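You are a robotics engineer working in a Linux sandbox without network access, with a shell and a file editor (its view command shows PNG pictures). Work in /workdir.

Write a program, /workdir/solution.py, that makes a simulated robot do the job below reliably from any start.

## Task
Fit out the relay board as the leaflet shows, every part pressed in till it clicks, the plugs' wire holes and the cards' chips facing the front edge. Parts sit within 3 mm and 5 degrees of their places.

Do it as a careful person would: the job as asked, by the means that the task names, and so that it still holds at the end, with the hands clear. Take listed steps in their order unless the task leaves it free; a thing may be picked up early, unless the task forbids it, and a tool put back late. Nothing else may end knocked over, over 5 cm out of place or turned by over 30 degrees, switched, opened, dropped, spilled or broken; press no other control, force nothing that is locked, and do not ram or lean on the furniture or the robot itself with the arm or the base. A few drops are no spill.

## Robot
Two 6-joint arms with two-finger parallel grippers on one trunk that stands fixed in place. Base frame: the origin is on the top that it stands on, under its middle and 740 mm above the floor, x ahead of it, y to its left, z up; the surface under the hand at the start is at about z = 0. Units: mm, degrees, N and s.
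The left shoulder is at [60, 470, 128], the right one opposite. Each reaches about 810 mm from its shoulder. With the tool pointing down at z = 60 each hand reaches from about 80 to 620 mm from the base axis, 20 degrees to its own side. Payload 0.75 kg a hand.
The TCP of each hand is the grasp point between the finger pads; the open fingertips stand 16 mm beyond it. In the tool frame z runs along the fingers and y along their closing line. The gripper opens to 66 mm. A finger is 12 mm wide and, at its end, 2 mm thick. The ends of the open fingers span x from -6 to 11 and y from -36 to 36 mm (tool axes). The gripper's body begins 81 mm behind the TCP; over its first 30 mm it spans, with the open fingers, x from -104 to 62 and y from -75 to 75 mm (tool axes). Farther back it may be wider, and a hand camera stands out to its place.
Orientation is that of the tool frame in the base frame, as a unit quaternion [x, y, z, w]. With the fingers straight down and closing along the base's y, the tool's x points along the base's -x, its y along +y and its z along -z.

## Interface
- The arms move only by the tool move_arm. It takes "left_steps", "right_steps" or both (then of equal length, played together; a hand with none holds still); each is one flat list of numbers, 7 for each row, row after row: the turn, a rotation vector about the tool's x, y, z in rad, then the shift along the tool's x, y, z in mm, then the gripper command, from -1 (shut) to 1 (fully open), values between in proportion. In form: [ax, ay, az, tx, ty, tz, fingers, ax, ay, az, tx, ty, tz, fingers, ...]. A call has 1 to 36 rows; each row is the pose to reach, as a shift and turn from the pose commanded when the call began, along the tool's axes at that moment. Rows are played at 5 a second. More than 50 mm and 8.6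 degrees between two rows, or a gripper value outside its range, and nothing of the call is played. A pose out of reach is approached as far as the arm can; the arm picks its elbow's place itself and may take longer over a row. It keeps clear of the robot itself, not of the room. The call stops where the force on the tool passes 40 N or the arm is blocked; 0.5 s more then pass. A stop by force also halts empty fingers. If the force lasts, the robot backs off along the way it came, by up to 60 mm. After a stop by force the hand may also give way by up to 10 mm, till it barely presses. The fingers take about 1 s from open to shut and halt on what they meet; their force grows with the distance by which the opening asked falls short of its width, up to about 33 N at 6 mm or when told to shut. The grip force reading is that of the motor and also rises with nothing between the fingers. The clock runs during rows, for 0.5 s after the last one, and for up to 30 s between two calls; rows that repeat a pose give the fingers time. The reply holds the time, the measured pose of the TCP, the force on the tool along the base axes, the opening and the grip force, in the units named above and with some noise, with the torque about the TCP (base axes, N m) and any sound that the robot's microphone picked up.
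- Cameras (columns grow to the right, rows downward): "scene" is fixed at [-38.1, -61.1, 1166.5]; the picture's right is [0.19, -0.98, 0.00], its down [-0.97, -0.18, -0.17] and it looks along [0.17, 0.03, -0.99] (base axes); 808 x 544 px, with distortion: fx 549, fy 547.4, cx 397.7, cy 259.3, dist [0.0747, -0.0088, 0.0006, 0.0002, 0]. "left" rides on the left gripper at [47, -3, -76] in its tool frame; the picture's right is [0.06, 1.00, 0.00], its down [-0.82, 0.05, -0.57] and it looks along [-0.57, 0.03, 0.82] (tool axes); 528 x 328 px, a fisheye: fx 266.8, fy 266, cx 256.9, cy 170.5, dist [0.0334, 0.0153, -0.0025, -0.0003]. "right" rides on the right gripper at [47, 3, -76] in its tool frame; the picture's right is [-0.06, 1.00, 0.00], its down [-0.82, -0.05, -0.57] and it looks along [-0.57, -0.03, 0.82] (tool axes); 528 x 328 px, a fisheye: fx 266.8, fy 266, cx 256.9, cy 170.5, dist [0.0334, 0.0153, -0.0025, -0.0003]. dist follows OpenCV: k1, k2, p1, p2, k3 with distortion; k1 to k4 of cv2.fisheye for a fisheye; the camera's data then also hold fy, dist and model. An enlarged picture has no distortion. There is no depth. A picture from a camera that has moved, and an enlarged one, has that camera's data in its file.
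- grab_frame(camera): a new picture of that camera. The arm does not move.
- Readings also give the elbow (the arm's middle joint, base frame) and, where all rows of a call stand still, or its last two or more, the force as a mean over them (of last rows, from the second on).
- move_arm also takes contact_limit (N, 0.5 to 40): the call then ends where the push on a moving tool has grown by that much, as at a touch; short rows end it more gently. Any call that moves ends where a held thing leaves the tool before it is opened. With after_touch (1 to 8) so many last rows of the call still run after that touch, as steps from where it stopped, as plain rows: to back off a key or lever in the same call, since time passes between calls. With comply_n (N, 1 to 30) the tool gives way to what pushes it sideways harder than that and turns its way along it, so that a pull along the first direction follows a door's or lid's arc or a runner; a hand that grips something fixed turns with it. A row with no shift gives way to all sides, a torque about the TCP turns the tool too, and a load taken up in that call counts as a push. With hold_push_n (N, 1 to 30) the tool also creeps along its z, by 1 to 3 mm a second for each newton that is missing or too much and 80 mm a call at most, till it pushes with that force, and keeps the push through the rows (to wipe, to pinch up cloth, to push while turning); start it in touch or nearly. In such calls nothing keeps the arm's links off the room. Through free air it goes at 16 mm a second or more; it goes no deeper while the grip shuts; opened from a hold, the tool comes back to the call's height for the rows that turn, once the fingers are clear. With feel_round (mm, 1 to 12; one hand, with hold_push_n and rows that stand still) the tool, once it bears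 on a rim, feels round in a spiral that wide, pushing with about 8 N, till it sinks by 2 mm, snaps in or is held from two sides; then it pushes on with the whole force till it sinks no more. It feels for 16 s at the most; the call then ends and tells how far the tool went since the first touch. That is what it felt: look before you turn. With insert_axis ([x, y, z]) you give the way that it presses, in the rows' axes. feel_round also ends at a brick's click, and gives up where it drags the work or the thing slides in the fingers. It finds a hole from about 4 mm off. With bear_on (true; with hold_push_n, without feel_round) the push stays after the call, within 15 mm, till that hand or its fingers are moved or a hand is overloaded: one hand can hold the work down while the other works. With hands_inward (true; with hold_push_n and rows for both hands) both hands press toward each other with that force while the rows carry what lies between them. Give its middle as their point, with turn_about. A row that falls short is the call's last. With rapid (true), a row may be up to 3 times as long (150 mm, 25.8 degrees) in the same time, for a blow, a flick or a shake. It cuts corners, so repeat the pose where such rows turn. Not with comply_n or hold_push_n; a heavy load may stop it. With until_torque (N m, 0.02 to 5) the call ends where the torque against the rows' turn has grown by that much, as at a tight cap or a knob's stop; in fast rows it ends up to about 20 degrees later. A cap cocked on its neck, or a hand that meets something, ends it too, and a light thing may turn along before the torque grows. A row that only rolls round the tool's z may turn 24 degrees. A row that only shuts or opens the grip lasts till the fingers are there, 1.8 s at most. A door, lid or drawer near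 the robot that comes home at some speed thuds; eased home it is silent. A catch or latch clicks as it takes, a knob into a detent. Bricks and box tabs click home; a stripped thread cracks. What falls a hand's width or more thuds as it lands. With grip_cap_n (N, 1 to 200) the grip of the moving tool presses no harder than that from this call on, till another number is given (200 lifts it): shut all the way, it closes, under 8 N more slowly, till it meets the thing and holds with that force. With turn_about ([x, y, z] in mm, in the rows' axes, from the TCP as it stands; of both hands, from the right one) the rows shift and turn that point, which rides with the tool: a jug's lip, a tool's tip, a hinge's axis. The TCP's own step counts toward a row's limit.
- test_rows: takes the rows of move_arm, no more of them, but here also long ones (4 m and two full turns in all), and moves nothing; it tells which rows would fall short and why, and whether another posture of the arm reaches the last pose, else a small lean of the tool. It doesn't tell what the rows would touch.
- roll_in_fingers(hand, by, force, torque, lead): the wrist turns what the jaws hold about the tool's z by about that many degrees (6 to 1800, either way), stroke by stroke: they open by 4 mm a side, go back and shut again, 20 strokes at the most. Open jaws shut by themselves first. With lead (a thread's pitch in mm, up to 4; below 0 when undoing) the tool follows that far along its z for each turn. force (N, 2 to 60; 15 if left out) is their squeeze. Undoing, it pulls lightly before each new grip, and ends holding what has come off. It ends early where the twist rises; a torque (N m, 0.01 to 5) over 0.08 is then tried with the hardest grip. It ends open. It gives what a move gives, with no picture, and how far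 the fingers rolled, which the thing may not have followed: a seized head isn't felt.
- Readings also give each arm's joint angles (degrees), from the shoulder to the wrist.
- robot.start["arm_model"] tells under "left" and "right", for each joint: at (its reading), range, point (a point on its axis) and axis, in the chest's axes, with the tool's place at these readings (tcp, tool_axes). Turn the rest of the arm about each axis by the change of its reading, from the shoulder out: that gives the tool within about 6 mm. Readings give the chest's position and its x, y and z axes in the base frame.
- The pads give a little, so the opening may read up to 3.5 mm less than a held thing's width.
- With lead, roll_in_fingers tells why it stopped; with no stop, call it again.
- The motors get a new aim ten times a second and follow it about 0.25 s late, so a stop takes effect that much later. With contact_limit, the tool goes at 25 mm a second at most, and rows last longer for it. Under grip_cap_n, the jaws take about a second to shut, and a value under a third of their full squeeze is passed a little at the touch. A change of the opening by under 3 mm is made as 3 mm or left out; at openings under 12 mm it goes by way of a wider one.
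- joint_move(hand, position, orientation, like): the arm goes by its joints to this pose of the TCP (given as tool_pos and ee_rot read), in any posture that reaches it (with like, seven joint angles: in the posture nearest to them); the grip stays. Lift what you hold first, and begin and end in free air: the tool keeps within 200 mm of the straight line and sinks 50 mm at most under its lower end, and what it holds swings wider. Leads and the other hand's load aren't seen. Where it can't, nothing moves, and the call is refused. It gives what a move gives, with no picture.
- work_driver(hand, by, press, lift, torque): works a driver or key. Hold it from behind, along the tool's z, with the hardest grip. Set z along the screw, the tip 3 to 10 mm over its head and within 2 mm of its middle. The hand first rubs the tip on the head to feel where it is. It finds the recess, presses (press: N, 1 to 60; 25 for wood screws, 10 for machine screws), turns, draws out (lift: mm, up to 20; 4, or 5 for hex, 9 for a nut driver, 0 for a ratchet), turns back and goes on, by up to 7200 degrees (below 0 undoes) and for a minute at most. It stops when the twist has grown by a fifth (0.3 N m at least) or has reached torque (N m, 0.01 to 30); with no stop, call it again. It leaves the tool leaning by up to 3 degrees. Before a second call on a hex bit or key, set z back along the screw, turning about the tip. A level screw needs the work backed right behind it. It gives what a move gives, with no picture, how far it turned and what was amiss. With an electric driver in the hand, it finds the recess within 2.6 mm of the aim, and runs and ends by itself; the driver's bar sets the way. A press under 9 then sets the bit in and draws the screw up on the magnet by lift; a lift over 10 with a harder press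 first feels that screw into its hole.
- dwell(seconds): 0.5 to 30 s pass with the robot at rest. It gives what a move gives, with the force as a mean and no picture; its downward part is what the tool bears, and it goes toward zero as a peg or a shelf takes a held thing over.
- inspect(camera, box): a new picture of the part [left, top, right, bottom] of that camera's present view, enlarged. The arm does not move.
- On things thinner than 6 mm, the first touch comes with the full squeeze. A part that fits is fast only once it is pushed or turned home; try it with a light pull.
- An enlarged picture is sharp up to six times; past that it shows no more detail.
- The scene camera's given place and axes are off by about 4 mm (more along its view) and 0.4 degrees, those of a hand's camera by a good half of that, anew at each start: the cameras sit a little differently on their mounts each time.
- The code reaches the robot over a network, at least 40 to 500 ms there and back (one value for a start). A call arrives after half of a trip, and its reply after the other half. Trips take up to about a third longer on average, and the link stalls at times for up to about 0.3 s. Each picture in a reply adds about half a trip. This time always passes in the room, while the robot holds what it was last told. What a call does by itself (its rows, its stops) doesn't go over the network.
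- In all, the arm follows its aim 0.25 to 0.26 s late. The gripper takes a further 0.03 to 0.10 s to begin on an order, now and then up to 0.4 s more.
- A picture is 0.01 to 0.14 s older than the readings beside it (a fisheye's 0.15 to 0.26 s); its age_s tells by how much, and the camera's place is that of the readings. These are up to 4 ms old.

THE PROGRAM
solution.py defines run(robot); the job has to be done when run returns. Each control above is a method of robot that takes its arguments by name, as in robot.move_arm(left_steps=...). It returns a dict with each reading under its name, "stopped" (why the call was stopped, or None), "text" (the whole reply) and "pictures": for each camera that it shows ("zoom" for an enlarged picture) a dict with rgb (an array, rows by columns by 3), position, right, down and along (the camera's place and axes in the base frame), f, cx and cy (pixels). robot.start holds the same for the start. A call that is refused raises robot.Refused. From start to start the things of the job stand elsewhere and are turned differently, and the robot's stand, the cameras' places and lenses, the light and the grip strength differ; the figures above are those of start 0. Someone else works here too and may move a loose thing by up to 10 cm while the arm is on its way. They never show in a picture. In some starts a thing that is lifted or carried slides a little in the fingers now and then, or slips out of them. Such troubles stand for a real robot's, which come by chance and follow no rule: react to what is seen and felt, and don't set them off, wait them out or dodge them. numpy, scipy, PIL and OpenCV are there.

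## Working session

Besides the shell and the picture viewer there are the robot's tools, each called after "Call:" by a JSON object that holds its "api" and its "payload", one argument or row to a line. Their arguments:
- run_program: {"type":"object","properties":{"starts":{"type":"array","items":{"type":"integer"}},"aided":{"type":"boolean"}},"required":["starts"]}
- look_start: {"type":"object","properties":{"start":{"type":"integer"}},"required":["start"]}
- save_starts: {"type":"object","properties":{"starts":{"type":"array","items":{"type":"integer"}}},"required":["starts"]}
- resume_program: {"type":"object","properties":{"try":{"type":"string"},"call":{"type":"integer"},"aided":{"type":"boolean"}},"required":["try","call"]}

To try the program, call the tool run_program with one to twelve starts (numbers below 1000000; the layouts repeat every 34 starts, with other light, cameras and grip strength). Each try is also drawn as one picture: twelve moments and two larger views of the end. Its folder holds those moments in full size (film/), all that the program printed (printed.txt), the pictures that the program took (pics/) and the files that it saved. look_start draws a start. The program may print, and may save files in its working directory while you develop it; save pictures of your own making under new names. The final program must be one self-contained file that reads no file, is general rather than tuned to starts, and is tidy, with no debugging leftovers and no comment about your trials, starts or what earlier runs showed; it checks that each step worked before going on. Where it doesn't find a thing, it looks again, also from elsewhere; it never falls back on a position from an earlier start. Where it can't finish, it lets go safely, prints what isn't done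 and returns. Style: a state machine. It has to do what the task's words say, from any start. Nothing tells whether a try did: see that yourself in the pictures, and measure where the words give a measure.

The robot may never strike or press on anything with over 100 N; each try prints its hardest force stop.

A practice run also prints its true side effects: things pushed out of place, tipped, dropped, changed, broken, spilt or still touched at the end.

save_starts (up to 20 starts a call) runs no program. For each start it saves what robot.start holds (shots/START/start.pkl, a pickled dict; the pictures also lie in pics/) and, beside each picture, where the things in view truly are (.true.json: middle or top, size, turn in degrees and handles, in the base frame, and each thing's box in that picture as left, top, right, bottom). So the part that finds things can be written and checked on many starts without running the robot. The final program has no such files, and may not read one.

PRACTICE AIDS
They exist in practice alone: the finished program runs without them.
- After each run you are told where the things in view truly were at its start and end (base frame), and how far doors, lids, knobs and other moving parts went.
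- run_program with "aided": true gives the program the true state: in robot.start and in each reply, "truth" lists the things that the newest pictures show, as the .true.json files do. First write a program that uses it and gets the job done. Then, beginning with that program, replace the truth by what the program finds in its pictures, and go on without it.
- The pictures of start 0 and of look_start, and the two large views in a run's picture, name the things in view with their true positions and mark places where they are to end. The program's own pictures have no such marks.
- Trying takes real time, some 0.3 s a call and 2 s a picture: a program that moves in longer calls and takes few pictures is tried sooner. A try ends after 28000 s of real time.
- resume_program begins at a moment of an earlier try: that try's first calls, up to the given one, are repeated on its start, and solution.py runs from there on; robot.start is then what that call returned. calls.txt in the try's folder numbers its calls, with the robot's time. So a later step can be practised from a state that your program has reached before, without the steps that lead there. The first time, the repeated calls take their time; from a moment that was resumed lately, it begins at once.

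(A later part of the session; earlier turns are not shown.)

```bash
cd /workdir; cat src/c_board.py src/d_arm.py
```

```text
# ---------------------------------------------------------------- the board
# Its frame lies in the middle of its top face, x toward the rear edge and y to the left.

BOARD_TOP = 24.0
BOARD_SIZE = (212.0, 326.0)
COLUMNS = (115.0, 60.0, 5.0, -50.0)

ORANGE, BLUE, PINK, RED = (195, 95, 35), (45, 85, 190), (215, 115, 160), (190, 45, 40)
YELLOW, GREEN, MINT = (205, 175, 35), (45, 150, 70), (75, 165, 105)
BLACK, GREY, SILVER, CREAM = (20, 20, 20), (62, 62, 64), (140, 142, 140), (190, 188, 165)
LACQUER, TABLE = (42, 88, 52), (145, 143, 128)


@dataclass
class Socket:
    """A place on the board, what it takes, and the outer size of its housing."""
    name: str
    takes: str
    x: float
    y: float
    size: tuple
    colour: tuple
    floor: float = 1.5

    def seat(self):
        """The pose, on the board, of a part that is home."""
        return shift(self.x, self.y, self.floor)

    def housing(self):
        depth, width, height = self.size
        return Solid(box(depth, width, (0, height)) + [self.x, self.y, 0], self.colour)


SOCKETS = (
    Socket("Q1", "heat sink", 75.5, 110.0, (4.5, 16.0, 24.0), BLACK),
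    Socket("Q2", "heat sink", 75.5, 55.0, (4.5, 16.0, 24.0), BLACK),
    Socket("DC-DC", "converter", 75.5, -26.0, (30.9, 56.5, 8.5), BLACK),
    Socket("K2", "orange relay", 25.0, COLUMNS[1], (27.2, 33.7, 10.0), GREY),
    Socket("K3", "orange relay", 25.0, COLUMNS[2], (27.2, 33.7, 10.0), GREY),
    Socket("K1", "blue relay", 25.0, COLUMNS[0], (27.2, 33.7, 10.0), GREY),
    Socket("K4", "blue relay", 25.0, COLUMNS[3], (27.2, 33.7, 10.0), GREY),
    Socket("CONTROL", "control card", 56.0, -109.0, (17.7, 47.7, 10.0), CREAM),
    Socket("NETWORK", "network card", -19.0, -109.0, (17.7, 37.7, 10.0), CREAM),
    Socket("F1", "pink fuse", -25.0, COLUMNS[0], (18.7, 21.7, 11.0), BLACK),
    Socket("F2", "green fuse", -25.0, COLUMNS[1], (18.7, 21.7, 11.0), BLACK),
    Socket("F3", "red fuse", -25.0, COLUMNS[2], (18.7, 21.7, 11.0), BLACK),
    Socket("F4", "yellow fuse", -25.0, COLUMNS[3], (18.7, 21.7, 11.0), BLACK),
    Socket("X1", "three-way plug", -75.0, COLUMNS[0], (17.7, 28.6, 10.0), MINT),
    Socket("X2", "five-way plug", -75.0, COLUMNS[1], (17.7, 43.8, 10.0), MINT),
    Socket("X3", "two-way plug", -75.0, COLUMNS[2], (17.7, 20.95, 10.0), MINT),
    Socket("X4", "four-way plug", -75.0, COLUMNS[3], (17.7, 36.2, 10.0), MINT),
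)
MARKS = [Solid(box(5.25, 12.3, (0, 0)) + [x, y + 8.0, 0], colour)
         for x, colours in ((6.5, (BLUE, ORANGE, ORANGE, BLUE)), (-39.5, (PINK, GREEN, RED, YELLOW)))
         for y, colour in zip(COLUMNS, colours)]
LANDMARKS = [socket.housing() for socket in SOCKETS] + MARKS
BRIGHT = [solid.colour for solid in LANDMARKS if max(solid.colour) > 100]


def find_board(view):
    """A first guess of the board's pose from one picture, and how well it matches."""
    cell = 3.0
    grid = level_grid((0, 620), (-450, 450), BOARD_TOP + 4, cell)
    seen = tint(cv2.GaussianBlur(view.resample(grid), (0, 0), 0.8))
    seen[~view.shows(grid)] = tint(TABLE)
    plate = [Solid(box(200, 296, (0, 0)), LACQUER)]
    best = (None, -1.0)
    for yaw in range(-30, 31, 3):
        model = np.full((100, 124, 3), TABLE, np.uint8)
        for solid in plate + LANDMARKS:
            corners = carry(turn_z(yaw), solid.corners)[:, 1::-1] / cell + [62, 50]
            cv2.fillConvexPoly(model, cv2.convexHull((corners * 8).astype(np.int32)), solid.colour, shift=3)
        scores = cv2.matchTemplate(seen, tint(cv2.GaussianBlur(model, (0, 0), 1.0)), cv2.TM_CCOEFF_NORMED)
        _, score, _, (column, row) = cv2.minMaxLoc(scores)
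        if score > best[1]:
            best = (shift(*grid[row + 50, column + 62, :2], BOARD_TOP) @ turn_z(yaw), score)
    return best


def match_landmarks(view, board, reach):
    """Finds each socket and colour mark up to reach pixels from where it should be."""
    colours = np.array([solid.colour for solid in LANDMARKS] + [LACQUER], np.uint8)
    model = tint(cv2.GaussianBlur(colours[view.owners(LANDMARKS, board)], (0, 0), 1.5))
    seen = tint(cv2.copyMakeBorder(cv2.GaussianBlur(view.rgb, (0, 0), 1.5), *[reach] * 4, cv2.BORDER_REPLICATE))
    points, pixels = [], []
    for solid in LANDMARKS:
        corners = carry(board, solid.corners)
        if view.shows(corners, 9).all():
            outline = view.project(corners)
            (u0, v0), (u1, v1) = outline.min(0).astype(int) - 7, outline.max(0).astype(int) + 8
            window = seen[v0:v1 + 2 * reach, u0:u1 + 2 * reach]
            _, score, _, at = cv2.minMaxLoc(cv2.matchTemplate(window, model[v0:v1, u0:u1], cv2.TM_CCOEFF_NORMED))
            if score > 0.4:
                points += [solid.corners.mean(0)] * 2
                pixels += [view.project(corners.mean(0)) + at - reach] * 2
    normals = np.tile(np.eye(2), (len(points) // 2, 1))
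    return Edges(np.reshape(points, (-1, 3)), np.reshape(pixels, (-1, 2)), normals, len(points))


def measure_board(view, guess):
    """The edges of the landmarks in a picture of the bare board, or None where they do not fit."""
    board = guess
    for reach in (36, 14):
        found = match_landmarks(view, board, reach)
        if found.sought < 10:
            return None
        board = board @ nudge(robust_fit(lambda x: found.misses(view, board @ nudge(x)),
                                         (15, 15, 10, 3, 3, 3), reach / 8, rounds=6))
    board, _ = fit_edges(view, lambda pose, reach: view.find_edges(LANDMARKS, pose, reach),
                         lambda x: board @ nudge(x), (5, 5, 5, 3, 3, 3), (6, 3))
    edges = view.find_edges(LANDMARKS, board, 3, only=BRIGHT)
    board = board @ nudge(robust_fit(lambda x: edges.misses(view, board @ nudge(x)), (5, 5, 5, 3, 3, 3), 0.4))
    fitting = (np.abs(edges.misses(view, board)) < 0.8).sum()
    return edges if fitting > max(40, 0.6 * edges.sought) else None
# ---------------------------------------------------------------- the arms

UPPER_ARM, FOREARM, HAND_LENGTH = (59.55, 0.0, 300.0), 300.0, 199.8
JOINT_RANGE = np.array([(-150, 150), (-100, 66), (14, 172), (-125, 125), (14, 121), (-170, 170)], float)
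FULL_OPENING = 66.0
FINGERTIP = np.array([3.0, 0.0, 16.1])
HAND_BODY = (box((-104, -35), 50, (-135, -81)), box((30, 62), 32, (-105, -72)),
             box(50, 150, (-110, -62)), box(84, 90, (-235, -105)))
ERROR_SPREAD = (1, 1, 1, 3, 3, 3) + (2, 2, 3, 0.3, 0.3, 0.3) + (1, 1, 3, 0.2, 0.2, 0.2)
TIP_SHAPE = np.array([(-1.6, -0.1, 16.1), (8.4, -0.1, 16.1), (-1.6, 2.2, 16.1), (8.4, 2.2, 16.1),
                      (-7.8, 0.6, -13.9), (14.6, 0.6, -13.9), (-7.8, 14.2, -13.9), (14.6, 14.2, -13.9)])


def fingers(opening, margin=0.0, heights=(0, 30, 60, 85), across=(-1, 1), through=(0, 1)):
    """Points round each of the two fingers in the tool frame, margin wider than they are."""
    one = FINGERTIP + np.array([(a * (5.6 + 0.33 * h + margin), opening / 2 + b * (2.0 + 0.42 * h + margin), -h)
                                for h in heights for a in across for b in through])
    return [one, one * [1, -1, 1]]


class Stopped(Exception):
    """A move ended early or could not be made."""


class Arm:
    """One arm, steered by its joint readings.

    errors holds the joints' zero errors, the camera mount's and the shoulder's. Each joint rests short of
    its command by a sag and, against the way it last moved, by friction; both are learnt as it goes."""

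    def __init__(self, robot, name):
        self.robot, self.name = robot, name
        self.side = 1 if name == "left" else -1
        self.shoulder = shift(60, 470 * self.side, 128)
        self.errors, self.unstand = np.zeros(len(ERROR_SPREAD)), np.eye(4)
        self.take(robot.start)
        self.mount = inverse(self.read_pose) @ given_pose(robot.start["pictures"][name])
        self.lens = View(robot.start["pictures"][name], np.eye(4))
        self.command, self.aim, self.drag = self.read_pose, self.joints, np.zeros(6)
        self.lags = np.array([(0, 0.2), (-0.4, 0.7), (0, 0.33), (0, 0.28), (0, 0.25), (0, 0.2)])
        self.doubts = np.tile(np.diag([0.1, 0.01]), (6, 1, 1))
        self.opening = FULL_OPENING

    def take(self, reply):
        self.reply = reply
        rotation = Rotation.from_quat(reply[self.name + "_ee_rot"]).as_matrix()
        self.read_pose = pose_of(reply[self.name + "_tool_pos"], rotation)
        self.joints = self.joints_for(self.read_pose)
        self.width = float(reply[self.name + "_width"])
        self.push = float(reply[self.name + "_contact_force"][2])

    def forward(self, q):
        return (self.shoulder @ turn_z(q[0]) @ turn_y(q[1]) @ shift(*UPPER_ARM) @ turn_y(q[2] - 90)
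                @ shift(FOREARM) @ turn_x(q[3]) @ turn_y(q[4]) @ turn_x(q[5]) @ shift(HAND_LENGTH) @ turn_y(90))

    def joints_for(self, pose):
        x, y, z = pose[:3, 3] - HAND_LENGTH * pose[:3, 2] - self.shoulder[:3, 3]
        upper, crank = math.hypot(*UPPER_ARM), math.atan2(UPPER_ARM[0], UPPER_ARM[2])
        cosine = (x * x + y * y + z * z - upper ** 2 - FOREARM ** 2) / (2 * upper * FOREARM)
        bend = math.acos(max(-1.0, min(1.0, cosine)))
        lean = math.atan2(math.hypot(x, y), z) - math.atan2(FOREARM * math.sin(bend), upper + FOREARM * math.cos(bend))
        waist, shoulder, elbow = np.degrees([math.atan2(y, x), lean - crank, bend + crank])
        w = turn_y(90 - shoulder - elbow) @ turn_z(-waist) @ pose @ turn_y(-90)
        wrist = math.atan2(w[1, 0], -w[2, 0]), math.acos(max(-1.0, min(1.0, w[0, 0]))), math.atan2(w[0, 1], w[0, 2])
        return np.r_[waist, shoulder, elbow, np.degrees(wrist)]

    def stand(self, errors):
        """What the shoulder's error does to a pose."""
        return self.shoulder @ nudge(errors[12:]) @ inverse(self.shoulder)

    def true_pose(self, q, errors=None):
        errors = self.errors if errors is None else errors
        return self.stand(errors) @ self.forward(q + errors[:6])

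    def camera_pose(self, q, errors=None):
        errors = self.errors if errors is None else errors
        return self.true_pose(q, errors) @ self.mount @ nudge(errors[6:12])

    @property
    def pose(self):
        return self.true_pose(self.joints)

    def solve(self, pose, spare=2.0):
        """The joint readings at which the tool truly has this pose, or None with less than spare to their ends."""
        q = self.joints_for(self.unstand @ pose) - self.errors[:6]
        return q if ((q > JOINT_RANGE[:, 0] + spare) & (q < JOINT_RANGE[:, 1] - spare)).all() else None

    def lag_factors(self):
        """What each joint's sag and friction count for at present; the shoulder's grow with its load."""
        factors = np.c_[np.ones(6), self.drag]
        factors[1] *= gap(self.forward(self.aim), self.shoulder) / 500
        return factors

    def learn(self):
        """Corrects the lags by where the arm has come to rest in free air."""
        for joint, factors in enumerate(self.lag_factors()):
            doubt = self.doubts[joint] + np.diag([0.003, 0.0005])
            gain = doubt @ factors / (factors @ doubt @ factors + 0.001 + 0.1 * (1 - abs(self.drag[joint])))
            self.lags[joint] += gain * np.clip(self.aim[joint] - self.joints[joint], -1, 1)
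            self.doubts[joint] = doubt - np.outer(gain, factors @ doubt)
        self.lags = self.lags.clip((-2, 0.05), (2, 1.2))

    def play(self, path, opening=None, **options):
        """Runs through joint readings, one row each; gives the replies' text."""
        self.opening = self.opening if opening is None else min(opening, FULL_OPENING)
        grip = 2 * self.opening / FULL_OPENING - 1
        commands = []
        for q in path:
            self.drag = np.clip(self.drag + (q - self.aim) / 0.15, -1, 1)
            self.doubts[:, 0, 0] += 0.001 * np.abs(q - self.aim).max()
            self.aim = q
            last = commands[-1] if commands else self.command
            step = step_of(inverse(last) @ self.forward(q + (self.lags * self.lag_factors()).sum(1)))
            count = int(max(np.linalg.norm(step[:3]) / 49, np.linalg.norm(step[3:]) / 8.5)) + 1
            commands += [last @ nudge(step * (k + 1) / count) for k in range(count)]
        heard = ""
        for first in range(0, len(commands), 36):
            batch = commands[first:first + 36]
            steps = [step_of(inverse(self.command) @ command) for command in batch]
            rows = [float(v) for step in steps for v in (*np.radians(step[3:]), *step[:3], grip)]
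            self.take(self.robot.move_arm(**{self.name + "_steps": rows}, **options))
            self.command = batch[-1]
            heard += self.reply["text"]
            if self.reply["stopped"]:
                self.command, self.aim, self.drag = self.read_pose, self.joints, np.zeros(6)
                raise Stopped(self.reply["stopped"])
        return heard

    def glide(self, path, opening=None):
        """Runs a path through free air, eases out at its end and lets the arm come to rest."""
        before, end = ([self.aim] + path)[-2:]
        self.play(path[:-1] + [end + share * (before - end) for share in (0.45, 0.17, 0.04, 0, 0, 0)], opening)
        self.learn()

    def straight(self, pose, pace=40.0):
        """The path straight to a pose, at pace mm a row."""
        end = self.solve(pose, 0)
        path = None if end is None else self.line(self.aim, end, pace)
        if path is None:
            raise Stopped("out of reach")
        return path

    def home_in(self, pose, point, level=0.3, upright=0.8):
        """Corrects the arm till a point of the tool is that near to where the pose would have it."""
        wanted, goal = carry(pose, point), self.straight(pose)[-1]
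        for _ in range(7):
            miss = wanted - carry(self.pose, point)
            astray = np.abs(goal - self.joints)[3:] > 0.4
            note('  home', miss, goal - self.joints, self.drag)
            if np.linalg.norm(miss[:2]) < level and abs(miss[2]) < upright and not astray.any():
                return True
            q = np.r_[self.joints[:3], np.where(astray, goal[3:], self.joints[3:])]
            here = carry(self.true_pose(q), point)
            levers = np.stack([carry(self.true_pose(q + d), point) - here for d in np.eye(6)[:3] * 0.1], 1) / 0.1
            change = np.linalg.solve(levers.T @ levers + 0.3 * np.eye(3), levers.T @ (wanted - here))
            moves = np.r_[np.linalg.norm(levers * change / [[level], [level], [upright]], axis=0) > 0.4, astray]
            q[:3] += change
            self.drag = np.where(moves, np.sign(q - self.joints), self.drag)
            self.aim = np.where(moves, q, self.joints)
            self.play([self.aim] * 4)
            self.learn()
        return False

    def line(self, start, end, pace=40.0):
        """Joint readings along the straight way between two of them, or None if it leaves the arm's reach."""
        a, b = self.true_pose(start), self.true_pose(end)
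        swing = np.linalg.norm(step_of(inverse(a) @ b)[3:])
        swing = max(swing, abs(end[5] - start[5] - end[0] + start[0]))
        count = int(max(np.linalg.norm(b[:3, 3] - a[:3, 3]) / pace, swing / 7.0)) + 1
        path = []
        for share in np.arange(1, count) / count:
            pose = self.true_pose(start + share * (end - start))
            pose[:3, 3] = a[:3, 3] + share * (b[:3, 3] - a[:3, 3])
            path.append(self.solve(pose, 1))
        if any(q is None for q in path):
            return None
        path.append(end)
        return path if np.abs(np.diff([start] + path, axis=0)).max() < 30 else None

    def raised(self, q, height, reach=(0, 1000)):
        """The posture with the tool at least this high, drawn in or out as far as that needs."""
        pose = self.true_pose(q)
        outward = (pose - self.shoulder)[:2, 3]
        radius = np.linalg.norm(outward)
        wanted = float(np.clip(radius, *reach))
        if pose[2, 3] >= height and wanted == radius:
            return q
        for change in (0, -10, 10, -25, 25, -50, 50, -90):
            moved = outward * ((wanted + change) / radius - 1)
            found = self.solve(shift(*moved, max(height - pose[2, 3], 0)) @ pose)
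            if found is not None:
                return found
        return None

    def look_at(self, corners, border=6):
        """An enlarged picture of these points."""
        self.lens.pose = self.camera_pose(self.joints)
        pixels = self.lens.project(corners)
        return self.look((pixels.min(0) + pixels.max(0)) / 2, max(np.ptp(pixels, axis=0).max() / 2 + border, 44))

    def look(self, middle=None, half=None):
        """A picture of the hand camera at rest: all of it, or the square of this half size about a pixel."""
        for _ in range(3):
            if middle is None:
                picture = self.robot.grab_frame(camera=self.name)["pictures"][self.name]
            else:
                half = int(min(half, 163))
                u, v = np.clip(middle, half, (527 - half, 327 - half)).astype(int)
                square = [int(u - half), int(v - half), int(u + half), int(v + half)]
                picture = self.robot.inspect(camera=self.name, box=square)["pictures"]["zoom"]
            lens = given_pose(picture)
            before, self.joints = self.forward(self.joints), self.joints_for(lens @ inverse(self.mount))
            if np.linalg.norm((self.forward(self.joints) - before)[:3, 3]) < 0.6:
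                break
        tool = self.pose
        blinds = [carry(tool @ shift(z=1), finger) for finger in fingers(self.width - 1, 1.0)]
        view = View(picture, self.camera_pose(self.joints), blinds)
        view.joints, view.tool = self.joints, tool
        return view


def facing(point, yaw, tilt, back=0.0):
    """The tool pose that points at a place from back mm away; a tilt below zero lowers the camera's side."""
    return shift(*point) @ turn_z(yaw) @ turn_y(tilt) @ DOWN @ shift(z=-back)


def measure_fingertips(view, opening):
    """The edges of both fingertips, in the tool frame, or None where they do not fit."""
    one = TIP_SHAPE + [0, opening / 2, 0]
    tips = [Solid(one, BLACK), Solid(one * [1, -1, 1], BLACK)]
    view.blind[:] = 0

    def find(pose, reach):
        points, normals, colours = view.outline(tips, pose, 6)
        low = points[:, 2] > -8
        return view.seek(points[low], normals[low], pose, reach, colours[low])

    pose, fit = fit_edges(view, find, lambda x: view.tool @ shift(*x), (3, 3, 4), (24, 14, 8, 4, 3))
    note('tips', fit, step_of(inverse(view.tool) @ pose))
    return find(pose, 3) if fit > 0.6 else None


def calibrate(arms, board, sights):
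    """Fits the arms' errors and the board's pose to the pictures of the board and of the fingertips."""
    count = len(ERROR_SPREAD)

    def unpack(x):
        return (shift(x[0], x[1], BOARD_TOP) @ turn_z(x[2]),
                {arm: x[3 + i * count:3 + (i + 1) * count] for i, arm in enumerate(arms)})

    def misses(x):
        pose, errors = unpack(x)
        for arm, view, _, _ in sights:
            view.pose = arm.camera_pose(view.joints, errors[arm])
        return np.concatenate([edges.misses(view, arm.true_pose(view.joints, errors[arm]) if on_hand else pose)
                               for arm, view, edges, on_hand in sights])

    x = np.r_[board[:2, 3], heading(board[:, 0]), np.concatenate([arm.errors for arm in arms])]
    for noise in (10.0, 1.5):
        x = robust_fit(misses, (1e4, 1e4, 1e3) + ERROR_SPREAD * len(arms), noise, x, 2)
    board, errors = unpack(x)
    for arm in arms:
        arm.errors, arm.unstand = errors[arm], inverse(arm.stand(errors[arm]))
    return board, float(np.median(np.abs(misses(x))))
```

```bash
cd /workdir; cat src/e_parts.py src/f_room.py
```

```text
# ---------------------------------------------------------------- the parts
# A part's frame lies in the middle of its foot, z toward its top, x toward its back, y along its width.

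PLAIN, DARK = 0, 1
HUES = {PINK: (-60, 14), RED: (14, 42), ORANGE: (42, 72), YELLOW: (72, 105), GREEN: (140, 215), BLUE: (215, 290)}
SHADE = {colour: index + 2 for index, colour in enumerate(HUES)}
SHADE.update({MINT: SHADE[GREEN], BLACK: DARK, SILVER: PLAIN})
UP, FRONT = np.array([0.0, 0, 1]), np.array([-1.0, 0, 0])


def shades(rgb, detail=1):
    """Sorts pixels into plain, dark and the six hues, with the table as the measure of light and cast.

    Paler spots up to detail pixels wide count as plain."""
    plain = (np.linalg.norm((tint(rgb) - tint(TABLE))[..., :3], axis=-1) < 0.2) & (rgb.min(-1) > 60)
    table = np.median(rgb[plain], axis=0) if plain.mean() > 0.05 else np.array(TABLE)
    red, green, blue = np.moveaxis(np.log(rgb * ((143, 141, 134) / table).astype(np.float32) + 12), -1, 0)
    a, b = (red - green) / math.sqrt(2), (red + green - 2 * blue) / math.sqrt(6)
    hue = (np.degrees(np.arctan2(b, a)) + 60) % 360 - 60
    result = ((red + green + blue) / 3 < math.log(56)).astype(np.uint8)
    chroma = np.hypot(a, b)
    vivid = chroma > np.maximum(0.65 * cv2.morphologyEx(chroma, cv2.MORPH_CLOSE, np.ones((detail, detail))), 0.19)
    for colour, (low, high) in HUES.items():
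        result[vivid & (hue >= low) & (hue < high)] = SHADE[colour]
    return result


@dataclass
class Decal:
    """A patch on a face in which the given share of pixels has not the body's colour."""
    corners: np.ndarray
    normal: np.ndarray
    share: float


def rim(corners, normal):
    """The four creases round a flat rectangle: two ends and the normal of its face each."""
    ring = np.unique(corners, axis=0)[[0, 1, 3, 2]]
    return [(a, b, normal) for a, b in zip(ring, np.roll(ring, -1, 0))]


def block(depth, width, height):
    """A box with a chamfer round its foot."""
    return np.vstack([box(depth - 2, width - 2, (0, 0))[::2], box(depth, width, (1, height))])


@dataclass(eq=False)
class Kind:
    """A sort of part; bite is how far the fingers reach down it, lean how far it tips over to lie."""
    name: str
    solids: list
    bite: float
    decals: list = field(default_factory=list)
    creases: list = field(default_factory=list)
    keyed: bool = False
    lean: float = 90.0

    def __post_init__(self):
        self.corners = np.vstack([solid.corners for solid in self.solids])
        self.size = np.ptp(self.corners, axis=0)
        self.middle = UP * self.size[2] / 2
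        self.shade = SHADE[self.solids[0].colour]
        self.body = np.vstack([solid.corners for solid in self.solids if solid.corners[:, 2].max() > self.middle[2]])
        turns = [np.eye(4), turn_y(self.lean), turn_y(-self.lean)]
        if self.lean == 90:
            turns = turns[:2] + [turn_x(90), turn_x(180), turns[2], turn_x(-90)]
        self.rests = [self.grounded(turn @ shift(*-self.middle)) for turn in turns]
        self.distinct_rests = self.rests if self.keyed else self.rests[:4]

    def grounded(self, pose):
        return shift(z=-carry(pose, self.corners)[:, 2].min()) @ pose

    def edges(self, view, pose, reach):
        if self.shade == PLAIN:
            return view.seek(*view.along(self.creases, pose)[:2], pose, reach)
        return view.find_edges(self.solids, pose, reach)


def relay(name, colour):
    return Kind(name, [Solid(block(21.5, 28.1, 34.1), colour)], 17, [Decal(box(13, 21, (34, 34)), UP, 0.35)])


def fuse(name, colour):
    solids = [Solid(block(13.1, 16.1, 25.4), colour), Solid(box(10.8, 13.8, (25.4, 26.6)), colour)]
    return Kind(name, solids, 13, [Decal(box(6, 10.5, (26.6, 26.6)), UP, 0.85)])


def plug(name, ways):
    width, places = 7.62 * ways, (np.arange(ways) - (ways - 1) / 2) * 7.62
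    disc = np.array([(2.5 * math.cos(a), 2.5 * math.sin(a), 25) for a in np.radians(np.arange(0, 360, 30))])
    screws = [Decal(disc + [1.9, y, 0], UP, 0.9) for y in places]
    holes = [Decal(box((-9, -9), 5.2, (11.2, 19)) + [0, y, 0], FRONT, 0.9) for y in places]
    solids = [Solid(box(17.7, width - 0.3, (9.5, 25)), MINT), Solid(block(12.1, width + 0.1, 9.5), MINT)]
    return Kind(name, solids, 12, screws + holes, keyed=True)


def card(name, colour, plug_width):
    solids = [Solid(box(1.55, 47.8, (11.1, 46)), colour), Solid(block(12, plug_width, 11.1), BLACK)]
    chips = [Decal(box((-1, -1), ys, zs), FRONT, share) for ys, zs, share in (
        ((-4, 21), (14, 42), 0.25), ((-20, -7), (26.3, 40.3), 0.92), ((-19, -7.7), (14.5, 20), 0.9))]
    return Kind(name, solids, 20, chips, keyed=True, lean=96.3)


def heat_sink():
    """Its slot runs right through and widens to a funnel at the foot."""
    fins = [box(24, 1.3, (0, 34)) + [0, y, 0] for y in np.linspace(-14.35, 14.35, 7)]
    solids = [Solid(corners, BLACK) for corners in [box(11.6, 22.6, (0, 34)), box(2, 28, (0, 34))] + fins]
    creases = [crease for fin in fins for side in (-1, 1)
               for crease in rim(fin[fin[:, 0] == 12 * side], -side * FRONT)[::2]]
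    mouths = rim(box(5.5, 16.8, (34, 34)), UP) + rim(box(8, 19.2, (0, 0)), -UP)
    return Kind("heat sink", solids, 18, creases=creases + mouths * 2)


def converter():
    body = box(25.4, 50.8, (0, 19))
    creases = rim(box(17, 36, (19, 19)), UP) + rim(body[body[:, 2] > 0], UP)
    for axis, side in itertools.product((0, 1), (-1, 1)):
        creases += rim(body[body[:, axis] * side > 0], np.eye(3)[axis] * side)
    return Kind("converter", [Solid(body, SILVER)], 8.5, creases=creases)


KINDS = {kind.name: kind for kind in (
    heat_sink(), converter(), relay("orange relay", ORANGE), relay("blue relay", BLUE),
    card("control card", GREEN, 42), card("network card", BLUE, 32),
    fuse("pink fuse", PINK), fuse("green fuse", GREEN), fuse("red fuse", RED), fuse("yellow fuse", YELLOW),
    plug("two-way plug", 2), plug("three-way plug", 3), plug("four-way plug", 4), plug("five-way plug", 5))}
LETTERING = (11.8, 28.3)


@dataclass(eq=False)
class Part:
    """A part and its pose; score, cover and fit tell how well a picture bears that out."""
    kind: Kind
    pose: np.ndarray
    score: float = 0.0
    cover: float = 0.0
    fit: float = 0.0
    fresh: bool = False
    doubted: bool = False

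    @property
    def corners(self):
        return carry(self.pose, self.kind.corners)

    @property
    def middle(self):
        return carry(self.pose, self.kind.middle)

    @property
    def upright(self):
        return self.pose[2, 2] > 0.95

    def like(self, other):
        """Whether both are the same part, lying the same way."""
        agree = np.diag(self.pose[:3, :3].T @ other.pose[:3, :3])
        return self.kind is other.kind and agree[2] > 0.9 and (agree[1] if self.kind.keyed else abs(agree[1])) > 0.9


def lettering(rgb, scale, depth=0.5):
    """Where a picture with this many pixels to a millimetre shows fine dark print."""
    level = np.log(cv2.GaussianBlur(rgb.max(-1), (0, 0), 0.15 * scale).astype(np.float32) + 12)
    size = int(3 * scale) | 1
    return cv2.morphologyEx(level, cv2.MORPH_BLACKHAT, np.ones((size, size), np.uint8)) > depth


def patches(mask, join):
    """The pixels of each patch of a mask; those less than join pixels apart count as one."""
    count, index = cv2.connectedComponents(cv2.dilate(mask.astype(np.uint8), np.ones((join, join), np.uint8)))
    pixels, owners = np.argwhere(mask), index[mask > 0]
    return [pixels[owners == i] for i in range(1, count)]


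class Reader:
    """Tells which part a close picture shows near a place, and how it lies."""
    COARSE = 3
    RAYS = np.array([(math.cos(a), math.sin(a)) for a in np.radians(np.arange(0, 360, 10))])
    SPINS = np.array([turn_z(yaw) for yaw in range(0, 360, 4)])

    def __init__(self, view, place):
        self.view, self.place = view, place
        self.scale = view.scale(place)
        self.clear = view.blind[1::self.COARSE, 1::self.COARSE] == 0
        coarse = cv2.resize(view.rgb, self.clear.shape[::-1], interpolation=cv2.INTER_AREA)
        self.shades = shades(coarse, int(7 * self.scale / self.COARSE) | 1)

    def blobs(self):
        """The shade and the pixels of each patch of colour, nearest to the place first."""
        aim, scale = self.view.project(self.place), self.scale / self.COARSE
        found = []
        for shade in np.unique(self.shades[self.shades > PLAIN]):
            mask = ((self.shades == shade) & self.clear).astype(np.uint8)
            mask = cv2.morphologyEx(mask, cv2.MORPH_OPEN, np.ones((2, 2), np.uint8), anchor=(0, 0))
            found += [(shade, (pixels[:, ::-1] + 1.5) * self.COARSE - 0.5) for pixels in patches(mask, 5)
                      if len(pixels) > 25 * scale ** 2]
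        return sorted(found, key=lambda blob: np.linalg.norm(blob[1] - aim, axis=1).min())

    def guesses(self, kind, shade, pixels):
        """Ways for a part to lie so that its solids of this shade fill the hull of these pixels."""
        corners = np.vstack([solid.corners for solid in kind.solids if SHADE[solid.colour] == shade])
        reach = (pixels @ self.RAYS.T).max(0)
        for rest in kind.distinct_rests:
            points = np.einsum("nij,kj->nki", self.SPINS[:, :3, :3], carry(rest, corners))
            level = points[0, :, 2].mean()
            wanted = self.view.on_level(reach @ self.RAYS / 18, level)
            places = np.tile(wanted * [1, 1, 0], (len(points), 1))
            for _ in range(3):
                model = (self.view.project(points + places[:, None]) @ self.RAYS.T).max(1)
                places += wanted - self.view.on_level(model @ self.RAYS / 18, level)
            miss = np.abs(model - reach).mean(1) / self.scale
            for i in np.flatnonzero((miss <= np.roll(miss, 1)) & (miss < np.roll(miss, -1))):
                yield miss[i], Part(kind, shift(*places[i]) @ self.SPINS[i] @ rest)

    def converters(self):
        """A converter under each patch of print that has the size of its lettering."""
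        kind = KINDS["converter"]
        for pixels in patches(lettering(self.view.rgb, self.scale) & (self.view.blind == 0), int(4 * self.scale)):
            points = self.view.on_level(pixels[:, ::-1], kind.size[2])[:, :2].astype(np.float32)
            (x, y), size, yaw = cv2.minAreaRect(points)
            if np.abs(np.sort(size) - LETTERING).max() < 2.0:
                yield Part(kind, shift(x, y) @ turn_z(yaw + 90 * (size[0] > size[1])))

    def settle(self, part, reaches=(2.0, 0.8, 0.4)):
        """Shifts and turns the part on the table till its edges fit; reaches are in mm."""
        middle, start = part.middle, part.pose
        part.pose, part.fit = fit_edges(
            self.view, lambda pose, reach: part.kind.edges(self.view, pose, reach),
            lambda x: shift(*(middle + [x[0], x[1], 0])) @ turn_z(x[2]) @ shift(*-middle) @ start,
            (6, 6, 12), [max(int(r * self.scale), 3) for r in reaches])

    def contrasts(self, creases, pose, span=0.5):
        """The step of brightness across each of the creases in sight."""
        points, normals, indices = self.view.along(creases, pose)
        if not len(points):
            return np.zeros(0)
        offsets = np.array([-span, span]) * self.scale
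        level = np.log(self.view.across(self.view.project(carry(pose, points)), normals, offsets).mean(2) + 8)
        return np.array([abs(np.median(np.diff(level[indices == i]))) for i in np.unique(indices)])

    def weigh(self, part):
        """Scores the part by the area of the picture that speaks for it, less what speaks against it."""
        view, kind = self.view, part.kind
        creases = np.minimum(self.contrasts(kind.creases, part.pose) / 0.25, 1)
        if kind.shade == PLAIN:
            part.cover, part.score = 1.0, 1000 + 50 * creases.sum()
            return
        owners = view.owners(kind.solids, part.pose)
        foreign = np.full(owners.shape, 0.04, np.float32)
        eye = carry(inverse(part.pose), view.pose[:3, 3])
        for decal in kind.decals:
            if (eye - decal.corners[0]) @ decal.normal > 0:
                view.paint(foreign, carry(part.pose, decal.corners), decal.share)
        owners, foreign = (a[1::self.COARSE, 1::self.COARSE] for a in (owners, foreign))
        inside = (owners >= 0) & self.clear
        seen, foreign = self.shades[inside], foreign[inside]
        matches = seen == np.array([SHADE[solid.colour] for solid in kind.solids])[owners[inside]]
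        odds = np.where(matches, (1 - foreign) / 0.04, foreign / np.where(seen == DARK, 0.08, 0.9))
        part.score = np.log(odds).sum() * (self.COARSE / self.scale) ** 2 / 3.2
        part.score += 15 * (creases - 0.4).sum() + 60 * part.fit
        part.cover = matches[foreign < 0.1].sum() / max((foreign < 0.1).sum(), 1)

    def read(self, kinds, seeds=()):
        """All likely readings of the picture, the best first."""
        guesses = list(self.converters()) if KINDS["converter"] in kinds else []
        for shade, pixels in self.blobs()[:2]:
            found = [guess for kind in kinds if shade in [SHADE[solid.colour] for solid in kind.solids]
                     for guess in self.guesses(kind, shade, pixels)]
            guesses += [part for miss, part in sorted(found, key=lambda guess: guess[0])[:16] if miss < 4]
        guesses = [part for part in guesses if np.linalg.norm((part.middle - self.place)[:2]) < 25]
        for part in guesses:
            self.weigh(part)
        guesses = sorted(guesses, key=lambda part: -part.score)[:8] + [Part(part.kind, part.pose) for part in seeds]
        for part in guesses:
            self.settle(part)
            self.weigh(part)
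        return sorted(guesses, key=lambda part: -part.score)


def rate(readings):
    """How far the best of these readings can be trusted: 1 or more is sure."""
    if not readings:
        return 0.0
    best = readings[0]
    margin = best.score - next((other.score for other in readings if not other.like(best)), 0)
    quality = min(best.fit / 0.6, (best.cover - 0.5) / 0.25, 1)
    return max(quality, 0) * min(0.5 + margin / 56, 1)


def squeezed(kind, hold):
    """A hold once the pads have squared and centred the part."""
    axis = np.abs(hold[:3, 1]).argmax()
    wanted = np.eye(3)[axis] * np.sign(hold[axis, 1])
    result = nudge(np.r_[0, 0, 0, np.degrees(np.cross(hold[:3, 1], wanted))])
    result = shift(*kind.middle) @ result @ shift(*-kind.middle) @ hold
    result[axis, 3] = (kind.body[:, axis].min() + kind.body[:, axis].max()) / 2
    return result


def measure_hold(view, kind, hold):
    """The hold that a picture of the part in the fingers shows, and the share of its edges that fit."""
    pads = shift(*FINGERTIP * [1, 1, 0.6])
    scale = view.scale(view.tool[:3, 3])
    pose, fit = fit_edges(view, lambda pose, reach: kind.edges(view, pose, reach),
                          lambda x: view.tool @ pads @ nudge(x) @ inverse(hold @ pads), (1.5, 0.4, 0.7, 0.5, 3, 0.7),
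                          [max(int(reach * scale), 3) for reach in (2.0, 1.0, 0.5, 0.3)])
    return inverse(pose) @ view.tool, fit
# ---------------------------------------------------------------- what stands in the way

LEAFLET_WIDTH, LEAFLET_LENGTH = 424.0, 325.0
TALLEST_PART = 46.0


def leaflet_points(pose, us, ws):
    """Points of the leaning sheet, u to the left along its foot and w up its slope."""
    u, w = np.meshgrid(us, ws)
    return carry(pose, np.dstack([w * 0.5, u, w * 0.866]))


def find_leaflet(view):
    """The pose of the leaflet's foot, found by its two rows of green pictures, and how well they match."""
    us, ws = np.arange(-440.0, 441, 5), np.arange(0.0, 235, 5)
    u, w = np.meshgrid(us[abs(us) <= 230], ws)
    model = np.zeros(u.shape, np.float32)
    for row, inks in ((68, (0.5, 0.5, 0.8, 1.0)), (196, (1.0, 0.6, 0.6, 0.7))):
        for column, ink in zip((154, 52, -50, -152), inks):
            model[(abs(u - column) < 36) & (abs(w - row) < 20)] = ink
    model = cv2.GaussianBlur(model, (0, 0), 1.0)
    best = (None, -1.0)
    for x, yaw in itertools.product(range(370, 620, 7), range(-15, 16, 3)):
        points = leaflet_points(shift(x) @ turn_z(yaw), us, ws)
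        features = tint(view.resample(points))
        green = features[..., 1] - features[..., 0]
        green = (green - np.median(green)).clip(0, 0.15) * view.shows(points)
        scores = cv2.matchTemplate(green, model, cv2.TM_CCOEFF_NORMED)[0]
        if scores.max() > best[1]:
            best = (shift(x) @ turn_z(yaw) @ shift(y=us[scores.argmax()] + 230), scores.max())
    return best


def surface_points(corners, spacing):
    """Points all over the box round these corners."""
    low, high = corners.min(0), corners.max(0)
    axes = [np.linspace(a, b, int((b - a) / spacing) + 2) for a, b in zip(low, high)]
    points = np.array(list(itertools.product(*axes)))
    return points[((points == low) | (points == high)).any(1)]


BODY_POINTS = np.vstack([surface_points(corners, 26) for corners in HAND_BODY])


@functools.lru_cache(None)
def finger_points(opening, margin):
    return np.vstack(fingers(opening, margin, (0, 5, 10, 16, 23, 31, 40, 50, 60, 70), (-1, -0.35, 0.35, 1), (0, 0.5, 1)))


class Room:
    """A map of the height of everything on the table."""
    CELL, XS, YS = 2.0, (-200, 800), (-850, 850)

    def __init__(self, heights=None):
        self.heights = np.zeros((500, 850), np.float32) if heights is None else heights.copy()
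        self.wide = None

    def cells(self, points):
        return (points[..., :2] - (self.XS[0], self.YS[0])) / self.CELL

    def add(self, corners):
        """Stands a prism on the table, as wide and as high as these corners."""
        ring = cv2.convexHull(np.rint(self.cells(corners)[:, ::-1] * 8).astype(np.int32))
        mask = cv2.fillConvexPoly(np.zeros(self.heights.shape, np.uint8), ring, 1, shift=3) > 0
        self.heights[mask] = np.maximum(self.heights[mask], corners[:, 2].max())
        self.wide = None

    def at(self, chart, points):
        rows, columns = np.moveaxis(np.rint(self.cells(points)).astype(int), -1, 0)
        return chart[rows.clip(0, 499), columns.clip(0, 849)]

    def over(self, points, wide=False):
        """How far the lowest of the points lies above the map; wide counts all within 14 mm of them."""
        if wide and self.wide is None:
            self.wide = cv2.dilate(self.heights, cv2.getStructuringElement(cv2.MORPH_ELLIPSE, (15, 15)))
        return (points[..., 2] - self.at(self.wide if wide else self.heights, points)).min()

    def free(self, tool, points, air):
        """Whether the hand's body is clear at this pose, and these points of it by that much air."""
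        return (self.over(carry(tool, points), air > 5) >= air
                and self.over(carry(tool, BODY_POINTS), True) >= max(air, 6))

    def route(self, arm, start, goal, points):
        """A clear way between two postures, as low as may be, or None."""
        ends = [arm.true_pose(q) for q in (start, goal)]
        for height, swing in itertools.product((0, 110, 140, 190, 250, 310), (False, True)):
            stops = [start, arm.raised(start, height), arm.raised(goal, height), goal]
            if stops[1] is None or stops[2] is None:
                continue
            if swing:
                stops.insert(2, arm.raised((stops[1] + stops[2]) / 2, height, reach=(230, 330)))
                if stops[2] is None:
                    continue
            pairs = [(a, b) for a, b in zip(stops, stops[1:]) if a is not b]
            legs = [arm.line(a, b, 25) for a, b in pairs]
            if None in legs:
                continue
            poses = (arm.true_pose(q) for leg in legs for q in leg)
            if all(self.free(pose, points, 10) or any(near(pose, end) for end in ends) for pose in poses):
                legs = [arm.line(a, b) for a, b in pairs]
                if None not in legs:
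                    return sum(legs, [])
        return None


def near(pose, end):
    """Whether a pose is that of a route's end, or no more than a rise from it."""
    return gap(pose, end) < 12 and pose[2, 3] > end[2, 3] - 1 and np.abs(pose - end)[:3, :3].max() < 0.06


def column(x, y, radius, height):
    return np.array([(x + radius * math.cos(a), y + radius * math.sin(a), z)
                     for a in np.radians(np.arange(0, 360, 20)) for z in (0, height)])


ROBOT_BODY = [column(0, 0, 50, 50), column(0, 0, 34, 105), column(-10, 0, 28, 900)] + [
    column(60, y, radius, height) for y in (470, -470) for radius, height in ((105, 30), (75, 200))]


class Survey:
    """What a wide picture shows of the table: spots where parts may lie, and tall things behind them."""
    CELL = 1.5

    def __init__(self, view, hidden, beyond):
        for corners in hidden:
            view.paint(view.blind, corners, 1)
        self.eye = view.pose[:3, 3]
        (x, y), radius = self.eye[:2], 1.4 * self.eye[2]
        grid = level_grid((max(x - radius, -40), min(x + radius, 680)), (max(y - radius, -700), min(y + radius, 700)),
                          11.0, self.CELL)
        shown = view.shows(grid) & (np.hypot(grid[..., 0] - x, grid[..., 1] - y) < radius)
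        rgb = view.resample(grid) * shown[..., None]
        shade_of = shades(rgb)
        self.spots = []
        for shade in set(SHADE.values()):
            if shade == PLAIN:
                mask = lettering(rgb, 2.0, 0.25) & (cv2.erode(shown.astype(np.uint8), np.ones((7, 7))) > 0)
                mask &= cv2.blur((shade_of > PLAIN).astype(np.float32), (15, 15)) < 0.15
            else:
                mask = (shade_of == shade) & shown
            for cells in patches(mask, 3):
                area, length = len(cells) * self.CELL ** 2, np.ptp(cells, axis=0).max() * self.CELL
                if (300 if shade == DARK else 70) < area < 4000 and length < 95:
                    self.spots.append((shade, grid[tuple(cells.T)].mean(0, float), self.eye))
        level = cv2.blur(rgb.mean(2), (5, 5))
        table = np.percentile(level[shown], 60) if shown.any() else 0
        dark = ((level < 0.7 * table) & shown & (grid[..., 0] > beyond)).astype(np.uint8)
        dark = cv2.morphologyEx(dark, cv2.MORPH_OPEN, np.ones((31, 31)), borderValue=0)
        self.tall = [grid[tuple(cells[::7].T)] * [1, 1, 0] + [0, 0, 130] for cells in patches(dark, 1)]
```

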